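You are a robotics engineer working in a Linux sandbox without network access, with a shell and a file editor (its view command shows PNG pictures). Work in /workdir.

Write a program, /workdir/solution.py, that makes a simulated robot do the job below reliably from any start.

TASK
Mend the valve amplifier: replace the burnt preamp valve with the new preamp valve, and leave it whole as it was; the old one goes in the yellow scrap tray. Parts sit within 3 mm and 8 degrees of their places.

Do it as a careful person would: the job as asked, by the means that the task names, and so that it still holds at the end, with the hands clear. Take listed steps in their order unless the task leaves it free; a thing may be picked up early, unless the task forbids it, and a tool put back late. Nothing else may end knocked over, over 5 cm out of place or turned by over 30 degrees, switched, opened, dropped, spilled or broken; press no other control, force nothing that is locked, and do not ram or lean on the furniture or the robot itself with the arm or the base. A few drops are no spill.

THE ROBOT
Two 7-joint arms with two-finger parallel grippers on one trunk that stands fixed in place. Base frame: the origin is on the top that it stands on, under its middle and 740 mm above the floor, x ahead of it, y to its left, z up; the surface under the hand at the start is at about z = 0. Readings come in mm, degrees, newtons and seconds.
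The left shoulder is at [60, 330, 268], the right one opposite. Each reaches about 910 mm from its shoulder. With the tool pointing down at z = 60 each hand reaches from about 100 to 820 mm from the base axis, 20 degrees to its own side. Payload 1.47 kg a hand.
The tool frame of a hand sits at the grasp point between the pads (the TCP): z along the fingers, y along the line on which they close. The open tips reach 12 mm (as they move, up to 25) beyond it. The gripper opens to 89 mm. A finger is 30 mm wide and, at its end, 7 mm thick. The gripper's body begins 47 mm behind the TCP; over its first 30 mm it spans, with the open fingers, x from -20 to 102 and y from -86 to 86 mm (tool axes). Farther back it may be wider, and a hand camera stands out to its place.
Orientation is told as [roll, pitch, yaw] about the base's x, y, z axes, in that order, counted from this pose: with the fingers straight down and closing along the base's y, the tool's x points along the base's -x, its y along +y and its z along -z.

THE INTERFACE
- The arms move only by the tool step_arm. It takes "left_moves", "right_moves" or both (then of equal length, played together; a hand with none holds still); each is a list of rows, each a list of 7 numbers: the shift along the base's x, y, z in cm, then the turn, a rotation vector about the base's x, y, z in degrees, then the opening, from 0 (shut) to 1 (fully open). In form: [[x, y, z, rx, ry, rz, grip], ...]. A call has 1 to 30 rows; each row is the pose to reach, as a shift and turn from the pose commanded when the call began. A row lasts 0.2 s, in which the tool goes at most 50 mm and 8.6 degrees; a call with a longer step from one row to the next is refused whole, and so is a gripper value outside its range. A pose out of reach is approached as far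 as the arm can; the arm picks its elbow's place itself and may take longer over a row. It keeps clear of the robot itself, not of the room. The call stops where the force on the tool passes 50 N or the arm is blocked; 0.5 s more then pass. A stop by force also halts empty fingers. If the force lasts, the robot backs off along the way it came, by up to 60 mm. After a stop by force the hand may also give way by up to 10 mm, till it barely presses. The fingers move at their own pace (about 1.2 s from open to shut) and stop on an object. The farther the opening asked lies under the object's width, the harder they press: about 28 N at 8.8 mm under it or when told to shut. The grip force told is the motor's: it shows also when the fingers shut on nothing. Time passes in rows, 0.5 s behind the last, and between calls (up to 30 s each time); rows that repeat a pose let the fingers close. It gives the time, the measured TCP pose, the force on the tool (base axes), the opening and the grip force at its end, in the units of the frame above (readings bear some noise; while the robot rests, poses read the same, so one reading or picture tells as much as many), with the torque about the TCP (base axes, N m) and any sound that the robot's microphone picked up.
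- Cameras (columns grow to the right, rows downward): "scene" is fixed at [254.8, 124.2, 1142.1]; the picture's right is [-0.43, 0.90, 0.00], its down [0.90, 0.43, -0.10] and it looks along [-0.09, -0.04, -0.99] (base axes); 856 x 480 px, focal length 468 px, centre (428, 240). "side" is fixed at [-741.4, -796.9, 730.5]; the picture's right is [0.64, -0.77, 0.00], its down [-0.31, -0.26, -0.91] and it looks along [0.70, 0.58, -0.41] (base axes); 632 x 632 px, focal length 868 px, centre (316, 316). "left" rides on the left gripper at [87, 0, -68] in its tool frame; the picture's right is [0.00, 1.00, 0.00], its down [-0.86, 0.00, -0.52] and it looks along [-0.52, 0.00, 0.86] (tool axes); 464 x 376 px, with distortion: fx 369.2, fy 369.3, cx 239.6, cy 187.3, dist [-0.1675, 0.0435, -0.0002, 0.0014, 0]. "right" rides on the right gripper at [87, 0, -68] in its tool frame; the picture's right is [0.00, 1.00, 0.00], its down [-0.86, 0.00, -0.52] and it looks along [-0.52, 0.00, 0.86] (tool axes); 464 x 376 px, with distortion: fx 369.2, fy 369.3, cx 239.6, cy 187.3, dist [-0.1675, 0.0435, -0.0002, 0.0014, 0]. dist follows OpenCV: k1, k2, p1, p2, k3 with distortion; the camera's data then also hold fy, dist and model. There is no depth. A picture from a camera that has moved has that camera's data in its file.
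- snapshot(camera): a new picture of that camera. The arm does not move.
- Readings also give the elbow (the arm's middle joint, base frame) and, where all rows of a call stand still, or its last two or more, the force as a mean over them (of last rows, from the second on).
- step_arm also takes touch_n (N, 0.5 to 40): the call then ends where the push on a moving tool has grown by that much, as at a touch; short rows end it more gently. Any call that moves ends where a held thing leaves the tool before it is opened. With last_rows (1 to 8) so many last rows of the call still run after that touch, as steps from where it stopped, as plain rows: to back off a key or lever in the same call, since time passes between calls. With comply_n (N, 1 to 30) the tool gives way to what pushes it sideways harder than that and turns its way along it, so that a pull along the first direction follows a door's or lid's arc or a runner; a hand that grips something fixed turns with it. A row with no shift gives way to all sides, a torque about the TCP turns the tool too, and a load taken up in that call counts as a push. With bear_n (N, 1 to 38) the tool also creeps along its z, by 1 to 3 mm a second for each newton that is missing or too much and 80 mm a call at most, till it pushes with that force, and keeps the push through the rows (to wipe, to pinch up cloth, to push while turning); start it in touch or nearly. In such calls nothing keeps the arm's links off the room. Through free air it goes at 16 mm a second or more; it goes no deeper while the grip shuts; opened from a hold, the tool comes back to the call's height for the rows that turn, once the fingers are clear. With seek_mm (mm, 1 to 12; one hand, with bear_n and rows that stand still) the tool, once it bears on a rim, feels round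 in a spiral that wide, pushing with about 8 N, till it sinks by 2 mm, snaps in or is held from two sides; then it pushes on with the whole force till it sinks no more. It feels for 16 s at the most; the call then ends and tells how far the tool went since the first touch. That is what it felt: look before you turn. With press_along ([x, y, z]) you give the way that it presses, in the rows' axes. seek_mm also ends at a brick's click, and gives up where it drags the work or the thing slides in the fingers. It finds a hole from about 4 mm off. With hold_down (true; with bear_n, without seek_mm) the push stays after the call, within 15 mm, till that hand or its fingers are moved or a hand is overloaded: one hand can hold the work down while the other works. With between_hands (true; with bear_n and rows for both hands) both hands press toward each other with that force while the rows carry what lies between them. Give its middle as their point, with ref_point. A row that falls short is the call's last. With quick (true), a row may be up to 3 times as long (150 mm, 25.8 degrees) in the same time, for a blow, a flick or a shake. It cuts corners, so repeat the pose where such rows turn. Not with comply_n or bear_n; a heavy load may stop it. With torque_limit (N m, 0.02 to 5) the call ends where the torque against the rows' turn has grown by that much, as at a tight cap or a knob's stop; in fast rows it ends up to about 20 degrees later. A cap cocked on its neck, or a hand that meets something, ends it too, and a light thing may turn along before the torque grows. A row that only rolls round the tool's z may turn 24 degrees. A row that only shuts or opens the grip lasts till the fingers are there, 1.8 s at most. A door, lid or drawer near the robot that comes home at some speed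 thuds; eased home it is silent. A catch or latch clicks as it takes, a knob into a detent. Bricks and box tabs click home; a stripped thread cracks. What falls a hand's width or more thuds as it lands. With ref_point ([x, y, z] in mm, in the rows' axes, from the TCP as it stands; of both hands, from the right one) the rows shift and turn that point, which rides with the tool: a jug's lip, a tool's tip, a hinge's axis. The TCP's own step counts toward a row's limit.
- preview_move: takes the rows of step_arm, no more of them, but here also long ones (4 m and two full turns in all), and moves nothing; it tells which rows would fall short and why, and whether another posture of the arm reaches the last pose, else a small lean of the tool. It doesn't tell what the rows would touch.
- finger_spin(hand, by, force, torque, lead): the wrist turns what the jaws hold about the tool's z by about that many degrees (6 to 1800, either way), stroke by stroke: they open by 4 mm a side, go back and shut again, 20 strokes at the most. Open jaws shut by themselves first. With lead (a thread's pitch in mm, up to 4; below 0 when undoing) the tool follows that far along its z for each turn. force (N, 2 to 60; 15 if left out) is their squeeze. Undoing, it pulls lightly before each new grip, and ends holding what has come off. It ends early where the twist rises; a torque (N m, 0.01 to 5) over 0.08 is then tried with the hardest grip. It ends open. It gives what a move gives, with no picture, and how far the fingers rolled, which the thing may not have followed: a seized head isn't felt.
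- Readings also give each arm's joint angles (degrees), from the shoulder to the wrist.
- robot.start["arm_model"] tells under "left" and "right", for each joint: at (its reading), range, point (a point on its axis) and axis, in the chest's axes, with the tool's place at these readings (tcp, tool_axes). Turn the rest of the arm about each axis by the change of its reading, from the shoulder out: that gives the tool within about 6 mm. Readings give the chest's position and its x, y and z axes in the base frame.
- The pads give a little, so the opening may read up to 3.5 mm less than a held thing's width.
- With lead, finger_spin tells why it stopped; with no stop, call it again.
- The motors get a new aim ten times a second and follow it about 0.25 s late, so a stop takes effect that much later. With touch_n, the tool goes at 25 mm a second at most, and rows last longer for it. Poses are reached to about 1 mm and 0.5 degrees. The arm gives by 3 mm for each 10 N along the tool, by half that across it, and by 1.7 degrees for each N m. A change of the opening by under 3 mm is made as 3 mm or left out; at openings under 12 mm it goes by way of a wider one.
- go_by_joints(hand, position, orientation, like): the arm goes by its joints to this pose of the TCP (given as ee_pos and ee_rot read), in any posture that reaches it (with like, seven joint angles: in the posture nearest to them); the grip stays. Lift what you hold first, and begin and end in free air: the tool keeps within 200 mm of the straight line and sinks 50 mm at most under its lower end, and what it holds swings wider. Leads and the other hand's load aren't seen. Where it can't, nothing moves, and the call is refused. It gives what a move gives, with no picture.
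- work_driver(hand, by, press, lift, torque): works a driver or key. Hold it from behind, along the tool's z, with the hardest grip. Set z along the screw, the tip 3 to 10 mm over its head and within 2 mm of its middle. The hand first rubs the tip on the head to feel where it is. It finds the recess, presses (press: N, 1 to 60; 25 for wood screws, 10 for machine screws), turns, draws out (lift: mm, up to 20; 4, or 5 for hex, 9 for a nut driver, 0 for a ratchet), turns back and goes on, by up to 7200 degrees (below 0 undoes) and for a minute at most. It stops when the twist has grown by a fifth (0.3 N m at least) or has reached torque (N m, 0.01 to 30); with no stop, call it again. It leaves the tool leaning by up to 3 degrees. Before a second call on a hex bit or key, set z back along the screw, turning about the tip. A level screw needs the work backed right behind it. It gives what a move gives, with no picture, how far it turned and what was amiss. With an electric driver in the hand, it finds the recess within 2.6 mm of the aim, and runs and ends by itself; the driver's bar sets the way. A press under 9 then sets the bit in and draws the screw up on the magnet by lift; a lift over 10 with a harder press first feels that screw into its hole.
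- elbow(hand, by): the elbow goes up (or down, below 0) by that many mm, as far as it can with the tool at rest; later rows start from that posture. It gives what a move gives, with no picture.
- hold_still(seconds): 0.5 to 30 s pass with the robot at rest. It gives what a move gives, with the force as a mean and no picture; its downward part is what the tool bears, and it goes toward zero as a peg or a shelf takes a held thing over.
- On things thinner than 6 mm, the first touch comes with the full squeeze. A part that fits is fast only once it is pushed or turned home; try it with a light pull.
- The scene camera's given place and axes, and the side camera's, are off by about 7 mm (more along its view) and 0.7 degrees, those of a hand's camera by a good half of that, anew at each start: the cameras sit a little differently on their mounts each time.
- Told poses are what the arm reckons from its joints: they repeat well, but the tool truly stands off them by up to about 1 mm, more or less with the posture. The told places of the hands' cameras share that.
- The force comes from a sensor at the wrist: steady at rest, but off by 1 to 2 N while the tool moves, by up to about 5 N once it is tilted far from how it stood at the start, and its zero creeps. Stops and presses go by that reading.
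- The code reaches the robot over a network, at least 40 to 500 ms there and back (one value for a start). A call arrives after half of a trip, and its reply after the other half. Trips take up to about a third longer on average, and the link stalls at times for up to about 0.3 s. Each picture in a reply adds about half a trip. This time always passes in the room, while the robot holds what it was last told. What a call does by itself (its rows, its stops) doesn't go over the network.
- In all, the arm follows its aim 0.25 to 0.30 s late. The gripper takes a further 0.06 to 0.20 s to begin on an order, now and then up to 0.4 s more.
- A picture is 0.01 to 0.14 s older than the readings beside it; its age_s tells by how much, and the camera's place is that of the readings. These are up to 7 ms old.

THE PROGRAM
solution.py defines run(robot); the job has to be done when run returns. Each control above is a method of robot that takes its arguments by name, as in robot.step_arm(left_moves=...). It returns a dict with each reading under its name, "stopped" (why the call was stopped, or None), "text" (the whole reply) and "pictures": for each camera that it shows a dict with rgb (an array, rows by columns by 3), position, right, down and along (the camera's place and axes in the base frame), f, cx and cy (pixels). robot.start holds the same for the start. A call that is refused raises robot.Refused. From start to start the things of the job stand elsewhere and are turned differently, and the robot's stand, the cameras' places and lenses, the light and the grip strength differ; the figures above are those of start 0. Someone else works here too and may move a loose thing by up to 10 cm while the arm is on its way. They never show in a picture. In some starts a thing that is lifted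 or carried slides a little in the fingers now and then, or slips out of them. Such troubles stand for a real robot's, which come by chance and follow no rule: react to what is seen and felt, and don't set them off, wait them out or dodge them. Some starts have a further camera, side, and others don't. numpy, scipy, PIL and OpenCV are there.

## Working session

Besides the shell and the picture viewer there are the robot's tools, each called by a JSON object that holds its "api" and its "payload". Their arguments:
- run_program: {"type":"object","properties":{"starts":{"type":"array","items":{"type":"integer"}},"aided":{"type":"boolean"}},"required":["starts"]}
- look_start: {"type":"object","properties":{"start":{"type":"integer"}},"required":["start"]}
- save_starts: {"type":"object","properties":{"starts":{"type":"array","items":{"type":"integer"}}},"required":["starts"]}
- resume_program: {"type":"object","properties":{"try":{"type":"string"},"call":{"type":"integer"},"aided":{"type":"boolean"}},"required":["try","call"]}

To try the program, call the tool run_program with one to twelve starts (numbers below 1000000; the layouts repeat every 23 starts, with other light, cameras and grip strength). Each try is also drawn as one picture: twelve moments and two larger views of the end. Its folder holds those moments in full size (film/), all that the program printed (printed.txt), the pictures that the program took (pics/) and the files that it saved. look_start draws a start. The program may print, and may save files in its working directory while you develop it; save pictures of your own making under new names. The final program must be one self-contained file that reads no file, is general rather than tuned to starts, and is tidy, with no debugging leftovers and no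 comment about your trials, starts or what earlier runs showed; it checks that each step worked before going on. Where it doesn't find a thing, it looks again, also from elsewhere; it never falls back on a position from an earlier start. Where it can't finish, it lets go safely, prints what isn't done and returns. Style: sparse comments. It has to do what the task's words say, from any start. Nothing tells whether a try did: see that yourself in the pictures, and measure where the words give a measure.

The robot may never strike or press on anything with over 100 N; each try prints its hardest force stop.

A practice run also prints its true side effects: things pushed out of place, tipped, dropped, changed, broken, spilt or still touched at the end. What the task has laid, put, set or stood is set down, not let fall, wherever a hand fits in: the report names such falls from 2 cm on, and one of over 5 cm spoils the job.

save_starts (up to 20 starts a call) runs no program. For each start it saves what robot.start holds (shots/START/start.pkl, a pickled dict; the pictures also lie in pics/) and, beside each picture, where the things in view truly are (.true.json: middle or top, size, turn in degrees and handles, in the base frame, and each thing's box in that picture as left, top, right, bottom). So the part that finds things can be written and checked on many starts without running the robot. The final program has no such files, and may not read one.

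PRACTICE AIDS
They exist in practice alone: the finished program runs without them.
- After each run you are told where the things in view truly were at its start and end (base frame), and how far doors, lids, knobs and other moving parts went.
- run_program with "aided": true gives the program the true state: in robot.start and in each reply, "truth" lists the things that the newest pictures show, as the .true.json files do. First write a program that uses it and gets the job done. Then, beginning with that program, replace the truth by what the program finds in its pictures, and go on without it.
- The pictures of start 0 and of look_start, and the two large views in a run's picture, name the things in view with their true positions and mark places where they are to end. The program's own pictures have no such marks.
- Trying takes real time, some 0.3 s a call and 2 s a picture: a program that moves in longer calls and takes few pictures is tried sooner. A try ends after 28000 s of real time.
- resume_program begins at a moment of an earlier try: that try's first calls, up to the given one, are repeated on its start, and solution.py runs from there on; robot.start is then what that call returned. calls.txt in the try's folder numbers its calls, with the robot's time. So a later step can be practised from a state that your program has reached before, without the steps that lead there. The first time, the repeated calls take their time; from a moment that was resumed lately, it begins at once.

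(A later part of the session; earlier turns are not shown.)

{"api": "run_program", "payload": {"starts": [0,1,2,3,4,6], "aided": true}}

```text
start 0: the program ran to its end; ended at 156 s after 101 calls; force stops 0; side effects: none; picture: runs/042_start0/film.png
truly, at the start (base frame, mm): new preamp valve middle [107.0, -235.0, 39.0], turned -140.0 degrees; power valve middle [135.0, 20.0, 100.0], turned -90.0 degrees; rectifier valve middle [135.0, -36.0, 96.0], turned -90.0 degrees; valve shield middle [135.0, 76.0, 89.0], turned -90.0 degrees; valve cage middle [135.0, 20.0, 115.0], turned -90.0 degrees; yellow scrap tray top [265.0, -332.0, 4.0], turned 90.0 degrees; amplifier leaflet middle [458.0, 176.0, 133.0], turned -109.0 degrees; valve amplifier middle [158.0, 20.0, 59.0], turned -90.0 degrees; blue mini plug middle [374.0, -152.0, 5.0], turned 90.0 degrees; blue harness lead middle [449.0, -170.0, 2.0]; blue mini plug middle [374.0, -188.0, 5.0], turned 90.0 degrees; blue mini plug middle [374.0, -222.0, 5.0], turned 90.0 degrees; blue harness lead middle [449.0, -240.0, 2.0]; blue mini plug middle [374.0, -258.0, 5.0], turned 90.0 degrees
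truly, at the end (base frame, mm): new preamp valve middle [107.0, -235.0, 39.0], turned -140.0 degrees; power valve middle [135.0, 20.0, 100.0], turned -90.0 degrees; rectifier valve middle [135.0, -36.0, 96.0], turned -90.0 degrees; valve shield middle [135.0, 76.0, 89.0], turned 146.0 degrees; valve cage middle [294.0, 483.0, 55.0], turned -90.0 degrees; burnt preamp valve middle [135.0, 76.0, 89.0], turned -90.0 degrees; yellow scrap tray top [265.0, -332.0, 4.0], turned 90.0 degrees; valve amplifier middle [158.0, 20.0, 59.0], turned -90.0 degrees; amplifier leaflet middle [458.0, 176.0, 133.0], turned -109.0 degrees; spare valve board middle [111.0, -202.0, 11.0], turned -77.0 degrees
Trouble: the arm was stopped on its way.
The amplifier is mended.

start 1: the program ran to its end; ended at 351 s after 218 calls; force stops 0; side effects: none; picture: runs/042_start1/film.png
truly, at the start (base frame, mm): new preamp valve middle [131.0, -202.0, 39.0], turned -113.0 degrees; valve cage middle [135.0, 20.0, 115.0], turned -90.0 degrees; yellow scrap tray top [265.0, -332.0, 4.0], turned 90.0 degrees; amplifier leaflet middle [460.0, 141.0, 133.0], turned -88.0 degrees; valve amplifier middle [158.0, 20.0, 59.0], turned -90.0 degrees; yellow scrap tray middle [265.0, -332.0, 13.0], turned -90.0 degrees; blue mini plug middle [374.0, -152.0, 5.0], turned 90.0 degrees; blue mini plug middle [374.0, -258.0, 5.0], turned 90.0 degrees; blue mini plug middle [374.0, -292.0, 5.0], turned 90.0 degrees; blue mini plug middle [374.0, -222.0, 5.0], turned 90.0 degrees; blue mini plug middle [374.0, -328.0, 5.0], turned 90.0 degrees; blue mini plug middle [374.0, -188.0, 5.0], turned 90.0 degrees
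truly, at the end (base frame, mm): new preamp valve middle [131.0, -202.0, 39.0], turned -113.0 degrees; power valve middle [135.0, 20.0, 100.0], turned -90.0 degrees; rectifier valve middle [135.0, -36.0, 96.0], turned -90.0 degrees; valve shield middle [163.0, 652.0, 29.0], turned -144.0 degrees; valve cage middle [288.0, 491.0, 55.0], turned -90.0 degrees; burnt preamp valve middle [135.0, 76.0, 89.0], turned -90.0 degrees; yellow scrap tray top [265.0, -332.0, 4.0], turned 90.0 degrees; red mini plug middle [374.0, 651.0, 5.0], turned 90.0 degrees; red mini plug middle [374.0, 618.0, 5.0], turned 90.0 degrees; red mini plug middle [374.0, 582.0, 5.0], turned 90.0 degrees; red mini plug middle [374.0, 548.0, 5.0], turned 90.0 degrees; red mini plug middle [374.0, 512.0, 5.0], turned 90.0 degrees; red harness lead middle [449.0, 600.0, 2.0]
Trouble: the arm was stopped on its way.
Trouble: the arm was stopped on its way.
Trouble: the shield is nowhere to be seen.
Trouble: there is no place for the shield.
Trouble: there is no place for the shield.
Trouble: there is no place for the shield.
Trouble: there is no place for the shield.
Trouble: there is no place for the shield.
Trouble: there is no place for the shield.
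Trouble: there is no place for the shield.
Trouble: there is no place for the shield.
Not done: put the shield back, put the cage back.

start 2: the program ran to its end; ended at 388 s after 216 calls; force stops 0; side effects: none; picture: runs/042_start2/film.png
truly, at the start (base frame, mm): new preamp valve middle [115.0, -221.0, 39.0], turned 76.0 degrees; valve cage middle [135.0, 70.0, 115.0], turned -90.0 degrees; yellow scrap tray top [265.0, -282.0, 4.0], turned 90.0 degrees; amplifier leaflet middle [466.0, 230.0, 133.0], turned -84.0 degrees; blue mini plug middle [374.0, -208.0, 5.0], turned 90.0 degrees; blue mini plug middle [374.0, -172.0, 5.0], turned 90.0 degrees; blue mini plug middle [374.0, -242.0, 5.0], turned 90.0 degrees; blue mini plug middle [374.0, -138.0, 5.0], turned 90.0 degrees; blue mini plug middle [374.0, -278.0, 5.0], turned 90.0 degrees; blue mini plug middle [374.0, -102.0, 5.0], turned 90.0 degrees; yellow scrap tray middle [265.0, -282.0, 13.0], turned -90.0 degrees; blue harness lead middle [449.0, -189.0, 2.0]; blue harness lead middle [449.0, -259.0, 2.0]; blue harness lead middle [449.0, -119.0, 2.0]; valve amplifier middle [158.0, 70.0, 59.0], turned -90.0 degrees; spare valve board middle [127.0, -186.0, 11.0], turned -105.0 degrees
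truly, at the end (base frame, mm): new preamp valve middle [115.0, -221.0, 39.0], turned 76.0 degrees; power valve middle [135.0, 70.0, 100.0], turned -90.0 degrees; rectifier valve middle [135.0, 14.0, 96.0], turned -90.0 degrees; valve shield middle [135.0, 126.0, 89.0], turned -171.0 degrees; valve cage middle [255.0, 532.0, 55.0], turned -90.0 degrees; burnt preamp valve middle [135.0, 126.0, 89.0], turned -90.0 degrees; yellow scrap tray top [265.0, -282.0, 4.0], turned 90.0 degrees; valve amplifier middle [158.0, 70.0, 59.0], turned -90.0 degrees; amplifier leaflet middle [466.0, 230.0, 133.0], turned -84.0 degrees; spare valve board middle [127.0, -186.0, 11.0], turned -105.0 degrees
Trouble: the arm was stopped on its way.
The amplifier is mended.

start 3: the program ran to its end; ended at 171 s after 108 calls; force stops 0; side effects: none; picture: runs/042_start3/film.png
truly, at the start (base frame, mm): new preamp valve middle [148.0, -101.0, 27.0], turned -39.0 degrees; power valve middle [135.0, 70.0, 100.0], turned -90.0 degrees; rectifier valve middle [135.0, 14.0, 96.0], turned -90.0 degrees; valve shield middle [135.0, 126.0, 89.0], turned -90.0 degrees; valve cage middle [135.0, 70.0, 115.0], turned -90.0 degrees; yellow scrap tray top [265.0, -282.0, 4.0], turned 90.0 degrees; amplifier leaflet middle [450.0, 165.0, 133.0], turned -97.0 degrees; blue mini plug middle [374.0, -138.0, 5.0], turned 90.0 degrees; blue mini plug middle [374.0, -172.0, 5.0], turned 90.0 degrees; blue mini plug middle [374.0, -102.0, 5.0], turned 90.0 degrees; blue mini plug middle [374.0, -208.0, 5.0], turned 90.0 degrees; blue mini plug middle [374.0, -242.0, 5.0], turned 90.0 degrees; blue harness lead middle [449.0, -119.0, 2.0]; blue harness lead middle [449.0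, -189.0, 2.0]; blue mini plug middle [374.0, -278.0, 5.0], turned 90.0 degrees; blue harness lead middle [449.0, -259.0, 2.0]
truly, at the end (base frame, mm): new preamp valve middle [148.0, -101.0, 27.0], turned -39.0 degrees; power valve middle [135.0, 70.0, 100.0], turned -90.0 degrees; rectifier valve middle [135.0, 14.0, 96.0], turned -90.0 degrees; valve shield middle [180.0, 247.0, 13.0], turned -82.0 degrees; valve cage middle [254.0, 531.0, 55.0], turned -90.0 degrees; burnt preamp valve middle [135.0, 126.0, 89.0], turned -90.0 degrees; yellow scrap tray top [265.0, -282.0, 4.0], turned 90.0 degrees; valve amplifier middle [158.0, 70.0, 59.0], turned -90.0 degrees; amplifier leaflet middle [450.0, 165.0, 133.0], turned -97.0 degrees
Trouble: the arm was stopped on its way.
Trouble: the shield is out of reach.
Trouble: the shield is out of reach.
Trouble: the shield is out of reach.
Trouble: the shield is out of reach.
Trouble: the shield is out of reach.
Not done: take the shield off, put the burnt valve in the scrap tray, fit the new valve, put the shield back, put the cage back.

start 4: the program ran to its end; ended at 1202 s after 706 calls; force stops 0; side effects: none; picture: runs/042_start4/film.png
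truly, at the start (base frame, mm): new preamp valve middle [142.0, -214.0, 27.0], turned 44.0 degrees; valve cage middle [135.0, 70.0, 115.0], turned -90.0 degrees; yellow scrap tray top [265.0, -282.0, 4.0], turned 90.0 degrees; amplifier leaflet middle [453.0, 154.0, 133.0], turned -87.0 degrees; valve amplifier middle [158.0, 70.0, 59.0], turned -90.0 degrees; blue mini plug middle [374.0, -138.0, 5.0], turned 90.0 degrees; blue mini plug middle [374.0, -172.0, 5.0], turned 90.0 degrees; blue mini plug middle [374.0, -102.0, 5.0], turned 90.0 degrees
truly, at the end (base frame, mm): new preamp valve middle [142.0, -214.0, 27.0], turned 44.0 degrees; power valve middle [135.0, 70.0, 100.0], turned -90.0 degrees; rectifier valve middle [135.0, 14.0, 96.0], turned -90.0 degrees; valve shield middle [285.0, 771.0, 13.0], turned 90.0 degrees; valve cage middle [255.0, 531.0, 55.0], turned -90.0 degrees; burnt preamp valve middle [135.0, 126.0, 89.0], turned -90.0 degrees; yellow scrap tray top [265.0, -282.0, 4.0], turned 90.0 degrees; red mini plug middle [374.0, 701.0, 5.0], turned 90.0 degrees; red mini plug middle [374.0, 668.0, 5.0], turned 90.0 degrees; red mini plug middle [374.0, 632.0, 5.0], turned 90.0 degrees; red mini plug middle [374.0, 598.0, 5.0], turned 90.0 degrees; red harness lead middle [449.0, 650.0, 2.0]; red mini plug middle [374.0, 562.0, 5.0], turned 90.0 degrees; red harness lead middle [449.0, 580.0, 2.0]
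Trouble: the arm was stopped on its way.
Trouble: there is no place for the shield.
Trouble: there is no place for the shield.
Trouble: there is no place for the shield.
Trouble: there is no place for the shield.
Trouble: there is no place for the shield.
Trouble: there is no place for the shield.
Trouble: there is no place for the shield.
Trouble: there is no place for the shield.
Not done: put the shield back, put the cage back.

start 6: the program ran to its end; ended at 182 s after 104 calls; force stops 0; side effects: none; picture: runs/042_start6/film.png
truly, at the start (base frame, mm): new preamp valve middle [83.0, -166.0, 39.0], turned -61.0 degrees; valve cage middle [135.0, 70.0, 115.0], turned -90.0 degrees; yellow scrap tray top [265.0, -282.0, 4.0], turned 90.0 degrees; amplifier leaflet middle [457.0, 176.0, 133.0], turned -93.0 degrees; blue mini plug middle [374.0, -102.0, 5.0], turned 90.0 degrees; blue mini plug middle [374.0, -138.0, 5.0], turned 90.0 degrees; blue mini plug middle [374.0, -172.0, 5.0], turned 90.0 degrees; blue harness lead middle [449.0, -120.0, 2.0]; blue mini plug middle [374.0, -208.0, 5.0], turned 90.0 degrees; blue harness lead middle [449.0, -190.0, 2.0]; blue mini plug middle [374.0, -242.0, 5.0], turned 90.0 degrees; blue mini plug middle [374.0, -278.0, 5.0], turned 90.0 degrees; blue harness lead middle [449.0, -260.0, 2.0]; yellow scrap tray middle [265.0, -282.0, 13.0], turned -90.0 degrees; valve amplifier middle [158.0, 70.0, 59.0], turned -90.0 degrees; spare valve board middle [110.0, -146.0, 11.0], turned -102.0 degrees
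truly, at the end (base frame, mm): new preamp valve middle [83.0, -166.0, 39.0], turned -61.0 degrees; power valve middle [135.0, 70.0, 100.0], turned -90.0 degrees; rectifier valve middle [135.0, 14.0, 96.0], turned -90.0 degrees; valve shield middle [135.0, 126.0, 89.0], turned -161.0 degrees; valve cage middle [255.0, 530.0, 55.0], turned -90.0 degrees; burnt preamp valve middle [136.0, 126.0, 89.0], turned -90.0 degrees; yellow scrap tray top [265.0, -282.0, 4.0], turned 90.0 degrees; valve amplifier middle [158.0, 70.0, 59.0], turned -90.0 degrees; amplifier leaflet middle [457.0, 176.0, 133.0], turned -93.0 degrees; spare valve board middle [110.0, -146.0, 11.0], turned -102.0 degrees
Trouble: the arm was stopped on its way.
The amplifier is mended.
```

```bash
cd /workdir/runs; for s in 1 2 4; do echo "== $s"; sed -n '/DROP/,$p' 042_start$s/log.txt | grep -E 'DROP|FLIP|found|grasp|refit shield|sight|TROUBLE|left the tool' | cut -c1-150 | head -34; done; echo; n=$(grep -n 'no place' 042_start1/log.txt | head -1 | cut -d: -f1); sed -n "$((n-22)),$((n+3))p" 042_start1/log.txt | cut -c1-210;  n=$(grep -n 'no place' 042_start4/log.txt | head -1 | cut -d: -f1); sed -n "$((n-12)),$((n+3))p" 042_start4/log.txt | cut -c1-210; tail -22 042_start3/log.txt | cut -c1-200
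```

```text
== 1
DROP shield [274.7, 238.5, 128.8]
TROUBLE the arm was stopped on its way | T [221.0, 212.0, 13.0] -70.0 90
TROUBLE the shield is nowhere to be seen | T [221.0, 212.0, 13.0] -70.0 90
found [194.45 206.19   0.   198.49  90.  ] -1.44 | T [221.0, 212.0, 13.0] -70.0 90
found [242.31 229.14   0.    35.72  90.  ] -2.72 | T [221.0, 212.0, 13.0] -70.0 90
FLIPPED
grasp 96.49 44 [227.28 217.16  34.33] [ -30.87   -5.02 -158.8 ]
sight [-1.25  3.72 -0.  ] -2.48 | T [221.0, 212.0, 13.0] -70.0 90
grasp 13.68 44 [164.94 651.03  53.  ] [  0.    -0.   135.13]
refit shield 1 [-2.08 -0.83 -0.   -0.    0.    0.  ] 0.15 | T [164.0, 652.0, 29.0] -144.0 180
refit shield 1 [ 0.23 -0.57 -0.    0.    0.    0.  ] 0.92 | T [164.0, 652.0, 29.0] -144.0 180
grasp 255.97 44 [158.15 657.45  31.9 ] [-52.43  21.65 126.58]
refit shield 1 [-0.98  1.18 -0.   -0.   -0.   -0.  ] 1.0 | T [164.0, 652.0, 29.0] -144.0 180
TROUBLE there is no place for the shield | T [164.0, 651.0, 55.0] -144.0 180
TROUBLE there is no place for the shield | T [164.0, 652.0, 155.0] -144.0 180
TROUBLE there is no place for the shield | T [163.0, 652.0, 255.0] -144.0 180
TROUBLE there is no place for the shield | T [164.0, 652.0, 257.0] -144.0 180
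TROUBLE there is no place for the shield | T [164.0, 652.0, 257.0] -144.0 180
TROUBLE there is no place for the shield | T [164.0, 652.0, 257.0] -144.0 180
TROUBLE there is no place for the shield | T [164.0, 652.0, 257.0] -144.0 180
TROUBLE there is no place for the shield | T [164.0, 652.0, 257.0] -144.0 180
== 2
DROP shield [241.9, 262.9, 127.6]
TROUBLE the arm was stopped on its way | T [227.0, 238.0, 13.0] 47.0 90
found [208.57 258.45   0.   135.96  90.  ] -1.01 | T [227.0, 238.0, 13.0] 47.0 90
found [248.28 221.92   0.   325.37  90.  ] -2.81 | T [227.0, 238.0, 13.0] 47.0 90
FLIPPED
grasp 265.23 75.0 [230.87 240.51  27.77] [ -11.69   -4.96 -133.62]
sight [-5.4  -4.09 -0.  ] 1.55 | T [227.0, 238.0, 13.0] 47.0 90
found [200.3  732.4    0.    47.64  90.  ] -1.96 | T [181.0, 714.0, 13.0] 135.0 90
found [199.35 733.9    0.    45.43  90.  ] -1.6 | T [181.0, 714.0, 13.0] 135.0 90
grasp 87.4 44 [185.59 719.93  31.23] [ -37.36  -15.64 -130.27]
sight [-5.53  4.83  0.  ] -7.94 | T [181.0, 714.0, 13.0] 135.0 90
found [199.37 732.64   0.    44.3   90.  ] -1.26 | T [181.0, 714.0, 13.0] 135.0 90
found [199.72 733.93   0.    44.35  90.  ] -1.65 | T [181.0, 714.0, 13.0] 135.0 90
grasp 87.4 44 [185.33 718.95  31.23] [ -37.66  -15.33 -131.35]
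sight [-4.75  5.86  0.  ] -8.04 | T [181.0, 714.0, 13.0] 135.0 90
grasp 13.67 44 [183.26 710.88  49.13] [  0.    -0.   135.07]
refit shield 1 [0.06 0.39 0.   0.   0.   0.  ] 0.87 | T [184.0, 711.0, 29.0] -42.0 0
refit shield 1 [ 0.17 -0.07 -0.   -0.    0.    0.  ] 0.84 | T [184.0, 711.0, 29.0] -42.0 0
refit shield 1 [ 0.01  0.   -0.03 -0.01  0.09  0.  ] 0.84 | T [134.0, 126.0, 162.0] -177.0 0
refit shield 1 [ 0.86 -0.03 -0.7  -0.22  0.6   0.  ] 0.95 | T [134.0, 126.0, 162.0] -177.0 0
refit shield 1 [ 0.83 -0.04 -0.66 -0.15  0.65  0.  ] 0.95 | T [134.0, 126.0, 162.0] -177.0 0
refit shield 1 [0.14 0.59 0.11 0.   0.   0.  ] 1.0 | T [135.0, 126.0, 89.0] -171.0 0
== 4
DROP shield [190.4, 227.6, 167.8]
TROUBLE the arm was stopped on its way | T [163.0, 259.0, 13.0] 0.0 90
found [164.27 286.73   0.    90.    90.  ] 0.61 | T [163.0, 259.0, 13.0] 0.0 90
FLIPPED
grasp 255.8 37 [170.91 260.73  33.45] [-14.13  14.13 -89.2 ]
sight [ 0.7   1.53 -0.  ] 0.77 | T [163.0, 259.0, 13.0] 0.0 90
grasp 87.77 44 [186.19 710.45  31.46] [ -45.63   -5.99 -159.11]
sight [-0.78  3.44 -0.  ] -2.38 | T [178.0, 705.0, 13.0] -75.0 90
grasp 13.68 44 [177.5  707.98  51.37] [  0.    -0.   137.96]
refit shield 1 [-0.85  0.57 -0.   -0.    0.    0.  ] 0.18 | T [178.0, 707.0, 29.0] 145.0 180
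refit shield 1 [ 1.   -0.35  0.    0.    0.    0.  ] 1.0 | T [178.0, 707.0, 29.0] 145.0 180
grasp 257.47 44 [169.16 715.21  32.39] [-54.62  19.37 131.86]
refit shield 1 [-0.21  0.21  0.   -0.   -0.    0.  ] 0.93 | T [178.0, 707.0, 29.0] 145.0 180
TROUBLE there is no place for the shield | T [280.0, 770.0, 68.0] 98.0 89
TROUBLE there is no place for the shield | T [280.0, 770.0, 69.0] 97.0 89
TROUBLE there is no place for the shield | T [281.0, 771.0, 70.0] 99.0 89
TROUBLE there is no place for the shield | T [281.0, 771.0, 70.0] 100.0 88
TROUBLE there is no place for the shield | T [282.0, 770.0, 70.0] 100.0 88
TROUBLE there is no place for the shield | T [282.0, 771.0, 71.0] 100.0 88
TROUBLE there is no place for the shield | T [282.0, 770.0, 71.0] 102.0 88
TROUBLE there is no place for the shield | T [283.0, 770.0, 72.0] 102.0 88

185 step l t 283.7 [149.6, 666.7, 233.9] [0.3, 68.0, 135.4] F [0.9, 1.1, -0.2] M [-0.1, 0.07, -0.17] w 25.5 J [14, -71, -90, 112, -6, 96, -100]  
186 elbo l t 285.1 [149.5, 666.0, 233.7] [0.3, 67.9, 135.4] F [0.9, 1.3, 0.2] M [-0.07, 0.1, -0.19] w 25.5 J [20, -39, -109, 111, 15, 98, -125] {'by': 120} 
188 step l t 287.2 [149.3, 665.6, 60.1] [0.3, 67.9, 135.4] F [1.0, 0.9, -0.1] M [-0.08, 0.08, -0.17] w 25.5 J [32, -56, -126, 113, 2, 82, -132]  
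189 step l t 289.9 [149.7, 666.2, 36.4] [0.3, 68.0, 135.3] F [0.7, 0.4, 0.8] M [-0.1, 0.03, -0.13] w 25.5 J [34, -59, -128, 111, 0, 81, -132] {'touch_n': 2} ["stopped in row 10 (left hand): the force on the too
190 step l t 291.1 [149.7, 666.2, 36.4] [0.3, 68.0, 135.3] F [0.8, 0.7, -0.2] M [-0.08, 0.04, -0.13] w 39.5 J [34, -59, -128, 111, 0, 81, -132]  
191 step l t 292.9 [149.9, 665.9, 95.0] [0.3, 68.0, 135.3] F [1.4, 1.1, -0.4] M [-0.12, 0.07, -0.23] w 39.5 J [29, -52, -122, 114, 4, 85, -130]  
192 step l t 297.8 [149.9, 666.0, 94.9] [0.3, 68.0, 135.3] F [1.0, 1.1, -0.1] M [-0.1, 0.08, -0.19] w 43.5 J [30, -52, -122, 114, 4, 85, -130]  
193 elbo l t 299.1 [149.6, 665.9, 94.9] [0.2, 68.0, 135.3] F [1.2, 1.2, 0.1] M [-0.09, 0.1, -0.2] w 43.5 J [55, -36, -151, 112, 23, 91, -149] {'by': 120} ['left hand out of reach, approached as far as the arm c
195 step l t 302.3 [164.8, 650.8, 95.1] [0.1, 0.0, 135.3] F [-0.1, 0.4, 1.2] M [-0.06, -0.03, 0.0] w 43.5 J [59, 18, -128, 153, 21, 40, -132]  
grasp 13.68 44 [164.94 651.03  53.  ] [  0.    -0.   135.13]
196 snap shield_over
refit shield 1 [-2.08 -0.83 -0.   -0.    0.    0.  ] 0.15 | T [164.0, 652.0, 29.0] -144.0 180
refit shield 1 [ 0.23 -0.57 -0.    0.    0.    0.  ] 0.92 | T [164.0, 652.0, 29.0] -144.0 180
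197 elbo l t 305.6 [164.7, 650.7, 95.0] [0.1, 0.0, 135.3] F [0.1, -0.2, 1.1] M [0.03, 0.02, 0.01] w 43.5 J [70, 14, -141, 153, 14, 39, -127] {'by': 120} ['left hand out of reach, approached as far as the arm ca
199 step l t 308.0 [157.6, 657.5, 73.9] [0.3, 45.2, 135.4] F [0.4, 0.8, 1.0] M [-0.03, 0.14, -0.08] w 43.5 J [56, -19, -147, 129, 21, 69, -148]  
grasp 255.97 44 [158.15 657.45  31.9 ] [-52.43  21.65 126.58]
200 snap shield_over
refit shield 1 [-0.98  1.18 -0.   -0.   -0.   -0.  ] 1.0 | T [164.0, 652.0, 29.0] -144.0 180
201 step l t 309.2 [157.0, 658.6, 73.9] [0.3, 45.2, 135.4] F [0.4, 0.7, 0.6] M [-0.05, 0.1, -0.06] w 43.5 J [56, -19, -147, 128, 21, 69, -148]  
202 step l t 311.9 [157.2, 658.3, 32.3] [0.3, 45.2, 135.4] F [0.5, 0.7, 0.5] M [-0.07, 0.1, -0.07] w 43.5 J [55, -27, -146, 129, 17, 63, -147] {'touch_n': 4} 
203 step l t 313.3 [157.1, 658.2, 32.3] [0.3, 45.2, 135.4] F [0.3, 0.7, 0.8] M [-0.07, 0.1, -0.07] w 25.5 J [55, -27, -146, 129, 17, 63, -147]  
204 step l t 315.7 [157.5, 658.0, 58.1] [0.3, 45.1, 135.4] F [0.9, 0.6, 0.3] M [-0.06, 0.15, -0.09] w 25.5 J [53, -23, -144, 129, 19, 66, -146]  
TROUBLE there is no place for the shield | T [164.0, 651.0, 55.0] -144.0 180
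205 step l t 318.7 [157.3, 658.5, 158.1] [0.3, 45.2, 135.4] F [0.8, 0.7, 0.2] M [-0.07, 0.13, -0.09] w 25.5 J [49, -8, -141, 125, 24, 82, -146]  
TROUBLE there is no place for the shield | T [164.0, 652.0, 155.0] -144.0 180
206 step l t 321.6 [156.9, 658.4, 258.6] [0.3, 45.1, 135.5] F [0.8, 0.9, 0.9] M [-0.02, 0.18, -0.09] w 25.5 J [44, 0, -138, 117, 28, 99, -143]  
169 step l t 299.2 [272.7, 720.3, 238.4] [-0.2, -45.2, 0.1] F [0.3, 0.3, -0.7] M [-0.04, -0.03, -0.02] w 25.8 J [-41, -12, -36, 136, 47, 53, 73]  
170 elbo l t 300.2 [272.6, 720.2, 238.3] [-0.3, -45.1, 0.1] F [0.3, 0.3, -0.9] M [-0.04, -0.04, -0.02] w 25.8 J [-41, -12, -36, 136, 47, 53, 73] {'by': 120} ['left hand out of reach, approached as far as the ar
172 step l t 302.3 [272.4, 720.3, 63.8] [-0.3, -45.1, 0.1] F [0.1, 0.5, -0.6] M [-0.06, -0.02, -0.05] w 25.8 J [-43, 15, -35, 137, 79, 54, 39]  
173 step l t 305.4 [272.6, 720.5, 29.9] [-0.3, -45.1, 0.1] F [0.8, 0.1, -0.4] M [-0.02, 0.06, -0.01] w 25.8 J [-45, 22, -33, 136, 84, 55, 33] {'touch_n': 2} 
174 step l t 306.7 [272.8, 720.1, 80.1] [-0.3, -45.1, 0.1] F [0.4, 0.9, -0.7] M [-0.09, -0.01, -0.09] w 25.8 J [-42, 12, -35, 138, 76, 53, 42]  
175 elbo l t 307.7 [272.7, 720.6, 80.0] [-0.3, -45.1, 0.1] F [0.7, 0.6, -0.8] M [-0.07, 0.02, -0.05] w 25.8 J [-42, 12, -35, 138, 76, 53, 41] {'by': 120} ['left hand out of reach, approached as far as the arm c
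177 step l t 310.4 [275.6, 771.3, 268.2] [0.0, -0.2, 0.1] F [0.0, 0.2, -0.3] M [-0.04, 0.03, 0.0] w 25.8 J [-33, 3, -30, 107, 2, 70, 114]  
179 step l t 313.0 [275.5, 771.3, 238.2] [-0.4, -45.3, 0.2] F [0.2, 0.4, -0.6] M [-0.04, -0.02, -0.03] w 25.5 J [-40, 0, -40, 125, 53, 60, 69]  
180 elbo l t 313.9 [275.7, 771.3, 238.3] [-0.3, -45.2, 0.1] F [0.2, 0.2, -0.6] M [-0.03, -0.01, -0.01] w 25.5 J [-40, 0, -40, 125, 53, 60, 69] {'by': 120} ['left hand out of reach, approached as far as the arm 
182 step l t 316.1 [275.5, 771.5, 63.9] [-0.3, -45.2, 0.2] F [0.3, 0.5, -0.5] M [-0.06, 0.01, -0.03] w 25.5 J [-45, 24, -35, 127, 78, 59, 41]  
183 step l t 319.1 [275.7, 771.4, 29.5] [-0.4, -45.2, 0.2] F [0.1, 0.5, -0.4] M [-0.05, -0.01, -0.05] w 25.5 J [-47, 29, -33, 125, 83, 60, 37] {'touch_n': 2} 
184 step l t 320.4 [275.6, 770.8, 79.7] [-0.4, -45.2, 0.2] F [0.0, 0.1, -0.7] M [-0.03, -0.05, -0.01] w 25.5 J [-44, 21, -36, 127, 76, 59, 43]  
TROUBLE there is no place for the shield | T [280.0, 770.0, 68.0] 98.0 89
185 step l t 323.2 [276.0, 771.6, 179.8] [-0.3, -45.2, 0.1] F [0.7, 0.4, -1.0] M [-0.05, 0.01, -0.03] w 25.5 J [-41, 6, -40, 127, 61, 58, 59]  
186 elbo l t 324.4 [276.0, 771.5, 179.9] [-0.3, -45.2, 0.1] F [0.5, 0.5, -0.8] M [-0.06, 0.01, -0.04] w 25.5 J [-41, 6, -40, 127, 61, 58, 59] {'by': 120} ['left hand out of reach, approached as far as the arm c
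188 step l t 327.1 [173.4, 707.0, 268.3] [0.0, -0.1, 15.2] F [0.2, 0.6, 0.3] M [-0.1, 0.06, 0.01] w 25.5 J [-46, -17, -24, 126, -7, 69, 128]  
92 snap shield_far
lead [207.86 261.84   0.    27.8   90.  ] -1.99
94 step l t 148.3 [194.3, 246.6, 149.5] [-0.2, -0.1, 14.9] F [0.0, 0.3, -0.2] M [-0.04, 0.0, 0.01] w 56.1 J [72, -88, -37, 174, -37, 92, -95]  
95 snap shield_near
96 elbo l t 149.8 [194.4, 246.7, 149.6] [0.0, -0.2, 14.9] F [-0.1, 0.5, 0.1] M [-0.08, -0.01, 0.0] w 56.1 J [41, -75, -10, 177, -10, 78, -123] {'by': 120} ['left hand out of reach, approached as far a
98 step l t 153.2 [187.8, 229.6, 135.3] [-0.2, -0.1, 89.9] F [0.0, 0.3, -0.2] M [-0.04, 0.0, 0.01] w 56.1 J [30, -73, 8, 179, 8, 73, -59]  
99 snap shield_near
101 step l t 157.3 [200.1, 258.2, 134.9] [-0.5, 0.0, -165.1] F [0.2, 0.4, 0.5] M [-0.06, 0.02, 0.0] w 56.1 J [5, -78, 25, 178, 25, 80, 20]  
102 snap shield_near
found [206.95 260.17   0.    30.61  90.  ] -3.23 | T [180.0, 247.0, 13.0] -82.0 90
FLIPPED
TROUBLE the shield is out of reach | T [180.0, 247.0, 13.0] -82.0 90
103 step l t 163.6 [200.6, 258.6, 235.3] [-0.4, 0.0, -165.1] F [-0.4, 0.6, 0.0] M [-0.09, -0.07, 0.01] w 56.1 J [-1, -75, 17, 161, 16, 93, 18]  
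TROUBLE the shield is out of reach | T [180.0, 247.0, 13.0] -82.0 90
104 step l t 165.4 [200.2, 258.8, 260.2] [-0.5, 0.0, -165.1] F [-0.3, 0.3, 0.0] M [-0.04, -0.05, 0.0] w 56.1 J [-2, -73, 16, 157, 15, 95, 18]  
TROUBLE the shield is out of reach | T [180.0, 247.0, 13.0] -82.0 90
105 step l t 166.8 [200.2, 258.7, 260.3] [-0.5, 0.0, -165.1] F [-0.2, 0.2, -0.1] M [-0.03, -0.03, 0.01] w 56.1 J [-2, -73, 16, 157, 15, 95, 18]  
TROUBLE the shield is out of reach | T [180.0, 247.0, 13.0] -82.0 90
106 step l t 168.0 [200.2, 258.7, 260.3] [-0.5, 0.0, -165.1] F [-0.2, 0.3, 0.2] M [-0.04, -0.03, 0.01] w 56.1 J [-2, -73, 16, 157, 15, 95, 18]  
TROUBLE the shield is out of reach | T [180.0, 247.0, 13.0] -82.0 90
107 step l t 169.4 [200.2, 258.7, 260.3] [-0.5, 0.0, -165.1] F [-0.2, 0.5, 0.3] M [-0.06, -0.03, 0.01] w 56.1 J [-2, -73, 16, 157, 15, 95, 18]  
108 step l t 170.6 [199.7, 258.8, 319.9] [-0.4, 0.0, -165.1] F [-0.2, 0.5, 0.2] M [-0.07, -0.04, 0.01] w 56.1 J [-3, -68, 13, 145, 12, 102, 18]  
```

```bash
cd /workdir/runs; python3 -c "
import cv2,numpy as np,glob
rows=[]
for d,k in (('042_start1',0),('042_start2',0),('042_start3',-3),('042_start2',6)):
    f=sorted(glob.glob(d+'/v*shield_near.png')); f=f[k:][:3]; print(f)
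    rows.append(np.hstack([cv2.imread(x) for x in f]))
cv2.imwrite('/tmp/m.png',np.vstack(rows))
"; grep -E 'lead|found|snap' 042_start1/log.txt | sed -n '10,70p' | cut -c1-120 | tr '\n' ';'
```

```text
['042_start1/v146_shield_near.png', '042_start1/v149_shield_near.png', '042_start1/v152_shield_near.png']
['042_start2/v059_shield_near.png', '042_start2/v062_shield_near.png', '042_start2/v065_shield_near.png']
['042_start3/v095_shield_near.png', '042_start3/v099_shield_near.png', '042_start3/v102_shield_near.png']
['042_start2/v110_shield_near.png', '042_start2/v113_shield_near.png', '042_start2/v116_shield_near.png']
36 snap cage_far;39 snap cage_far;43 snap cage_over;47 snap cage_grip;58 snap shield_over;62 snap shield_grip;71 snap shield_far;74 snap shield_far;77 snap shield_far;81 snap shield_far;85 snap shield_far;88 snap shield_far;91 snap shield_far;94 snap shield_far;97 snap shield_far;100 snap shield_far;104 snap shield_far;107 snap shield_far;111 snap shield_far;115 snap shield_far;119 snap shield_far;123 snap shield_far;126 snap shield_far;129 snap shield_far;137 snap shield_far;140 snap shield_far;143 snap shield_far;lead [194.25 204.55   0.   200.27  90.  ] -0.69;146 snap shield_near;149 snap shield_near;152 snap shield_near;found [194.45 206.19   0.   198.49  90.  ] -1.44 | T [221.0, 212.0, 13.0] -70.0 90;155 snap shield_far;158 snap shield_far;162 snap shield_far;lead [248.68 224.11   0.    35.36  90.  ] -0.46;165 snap shield_near;169 snap shield_near;172 snap shield_near;found [242.31 229.14   0.    35.72  90.  ] -2.72 | T [221.0, 212.0, 13.0] -70.0 90;176 snap shield_over;196 snap shield_over;200 snap shield_over;
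```

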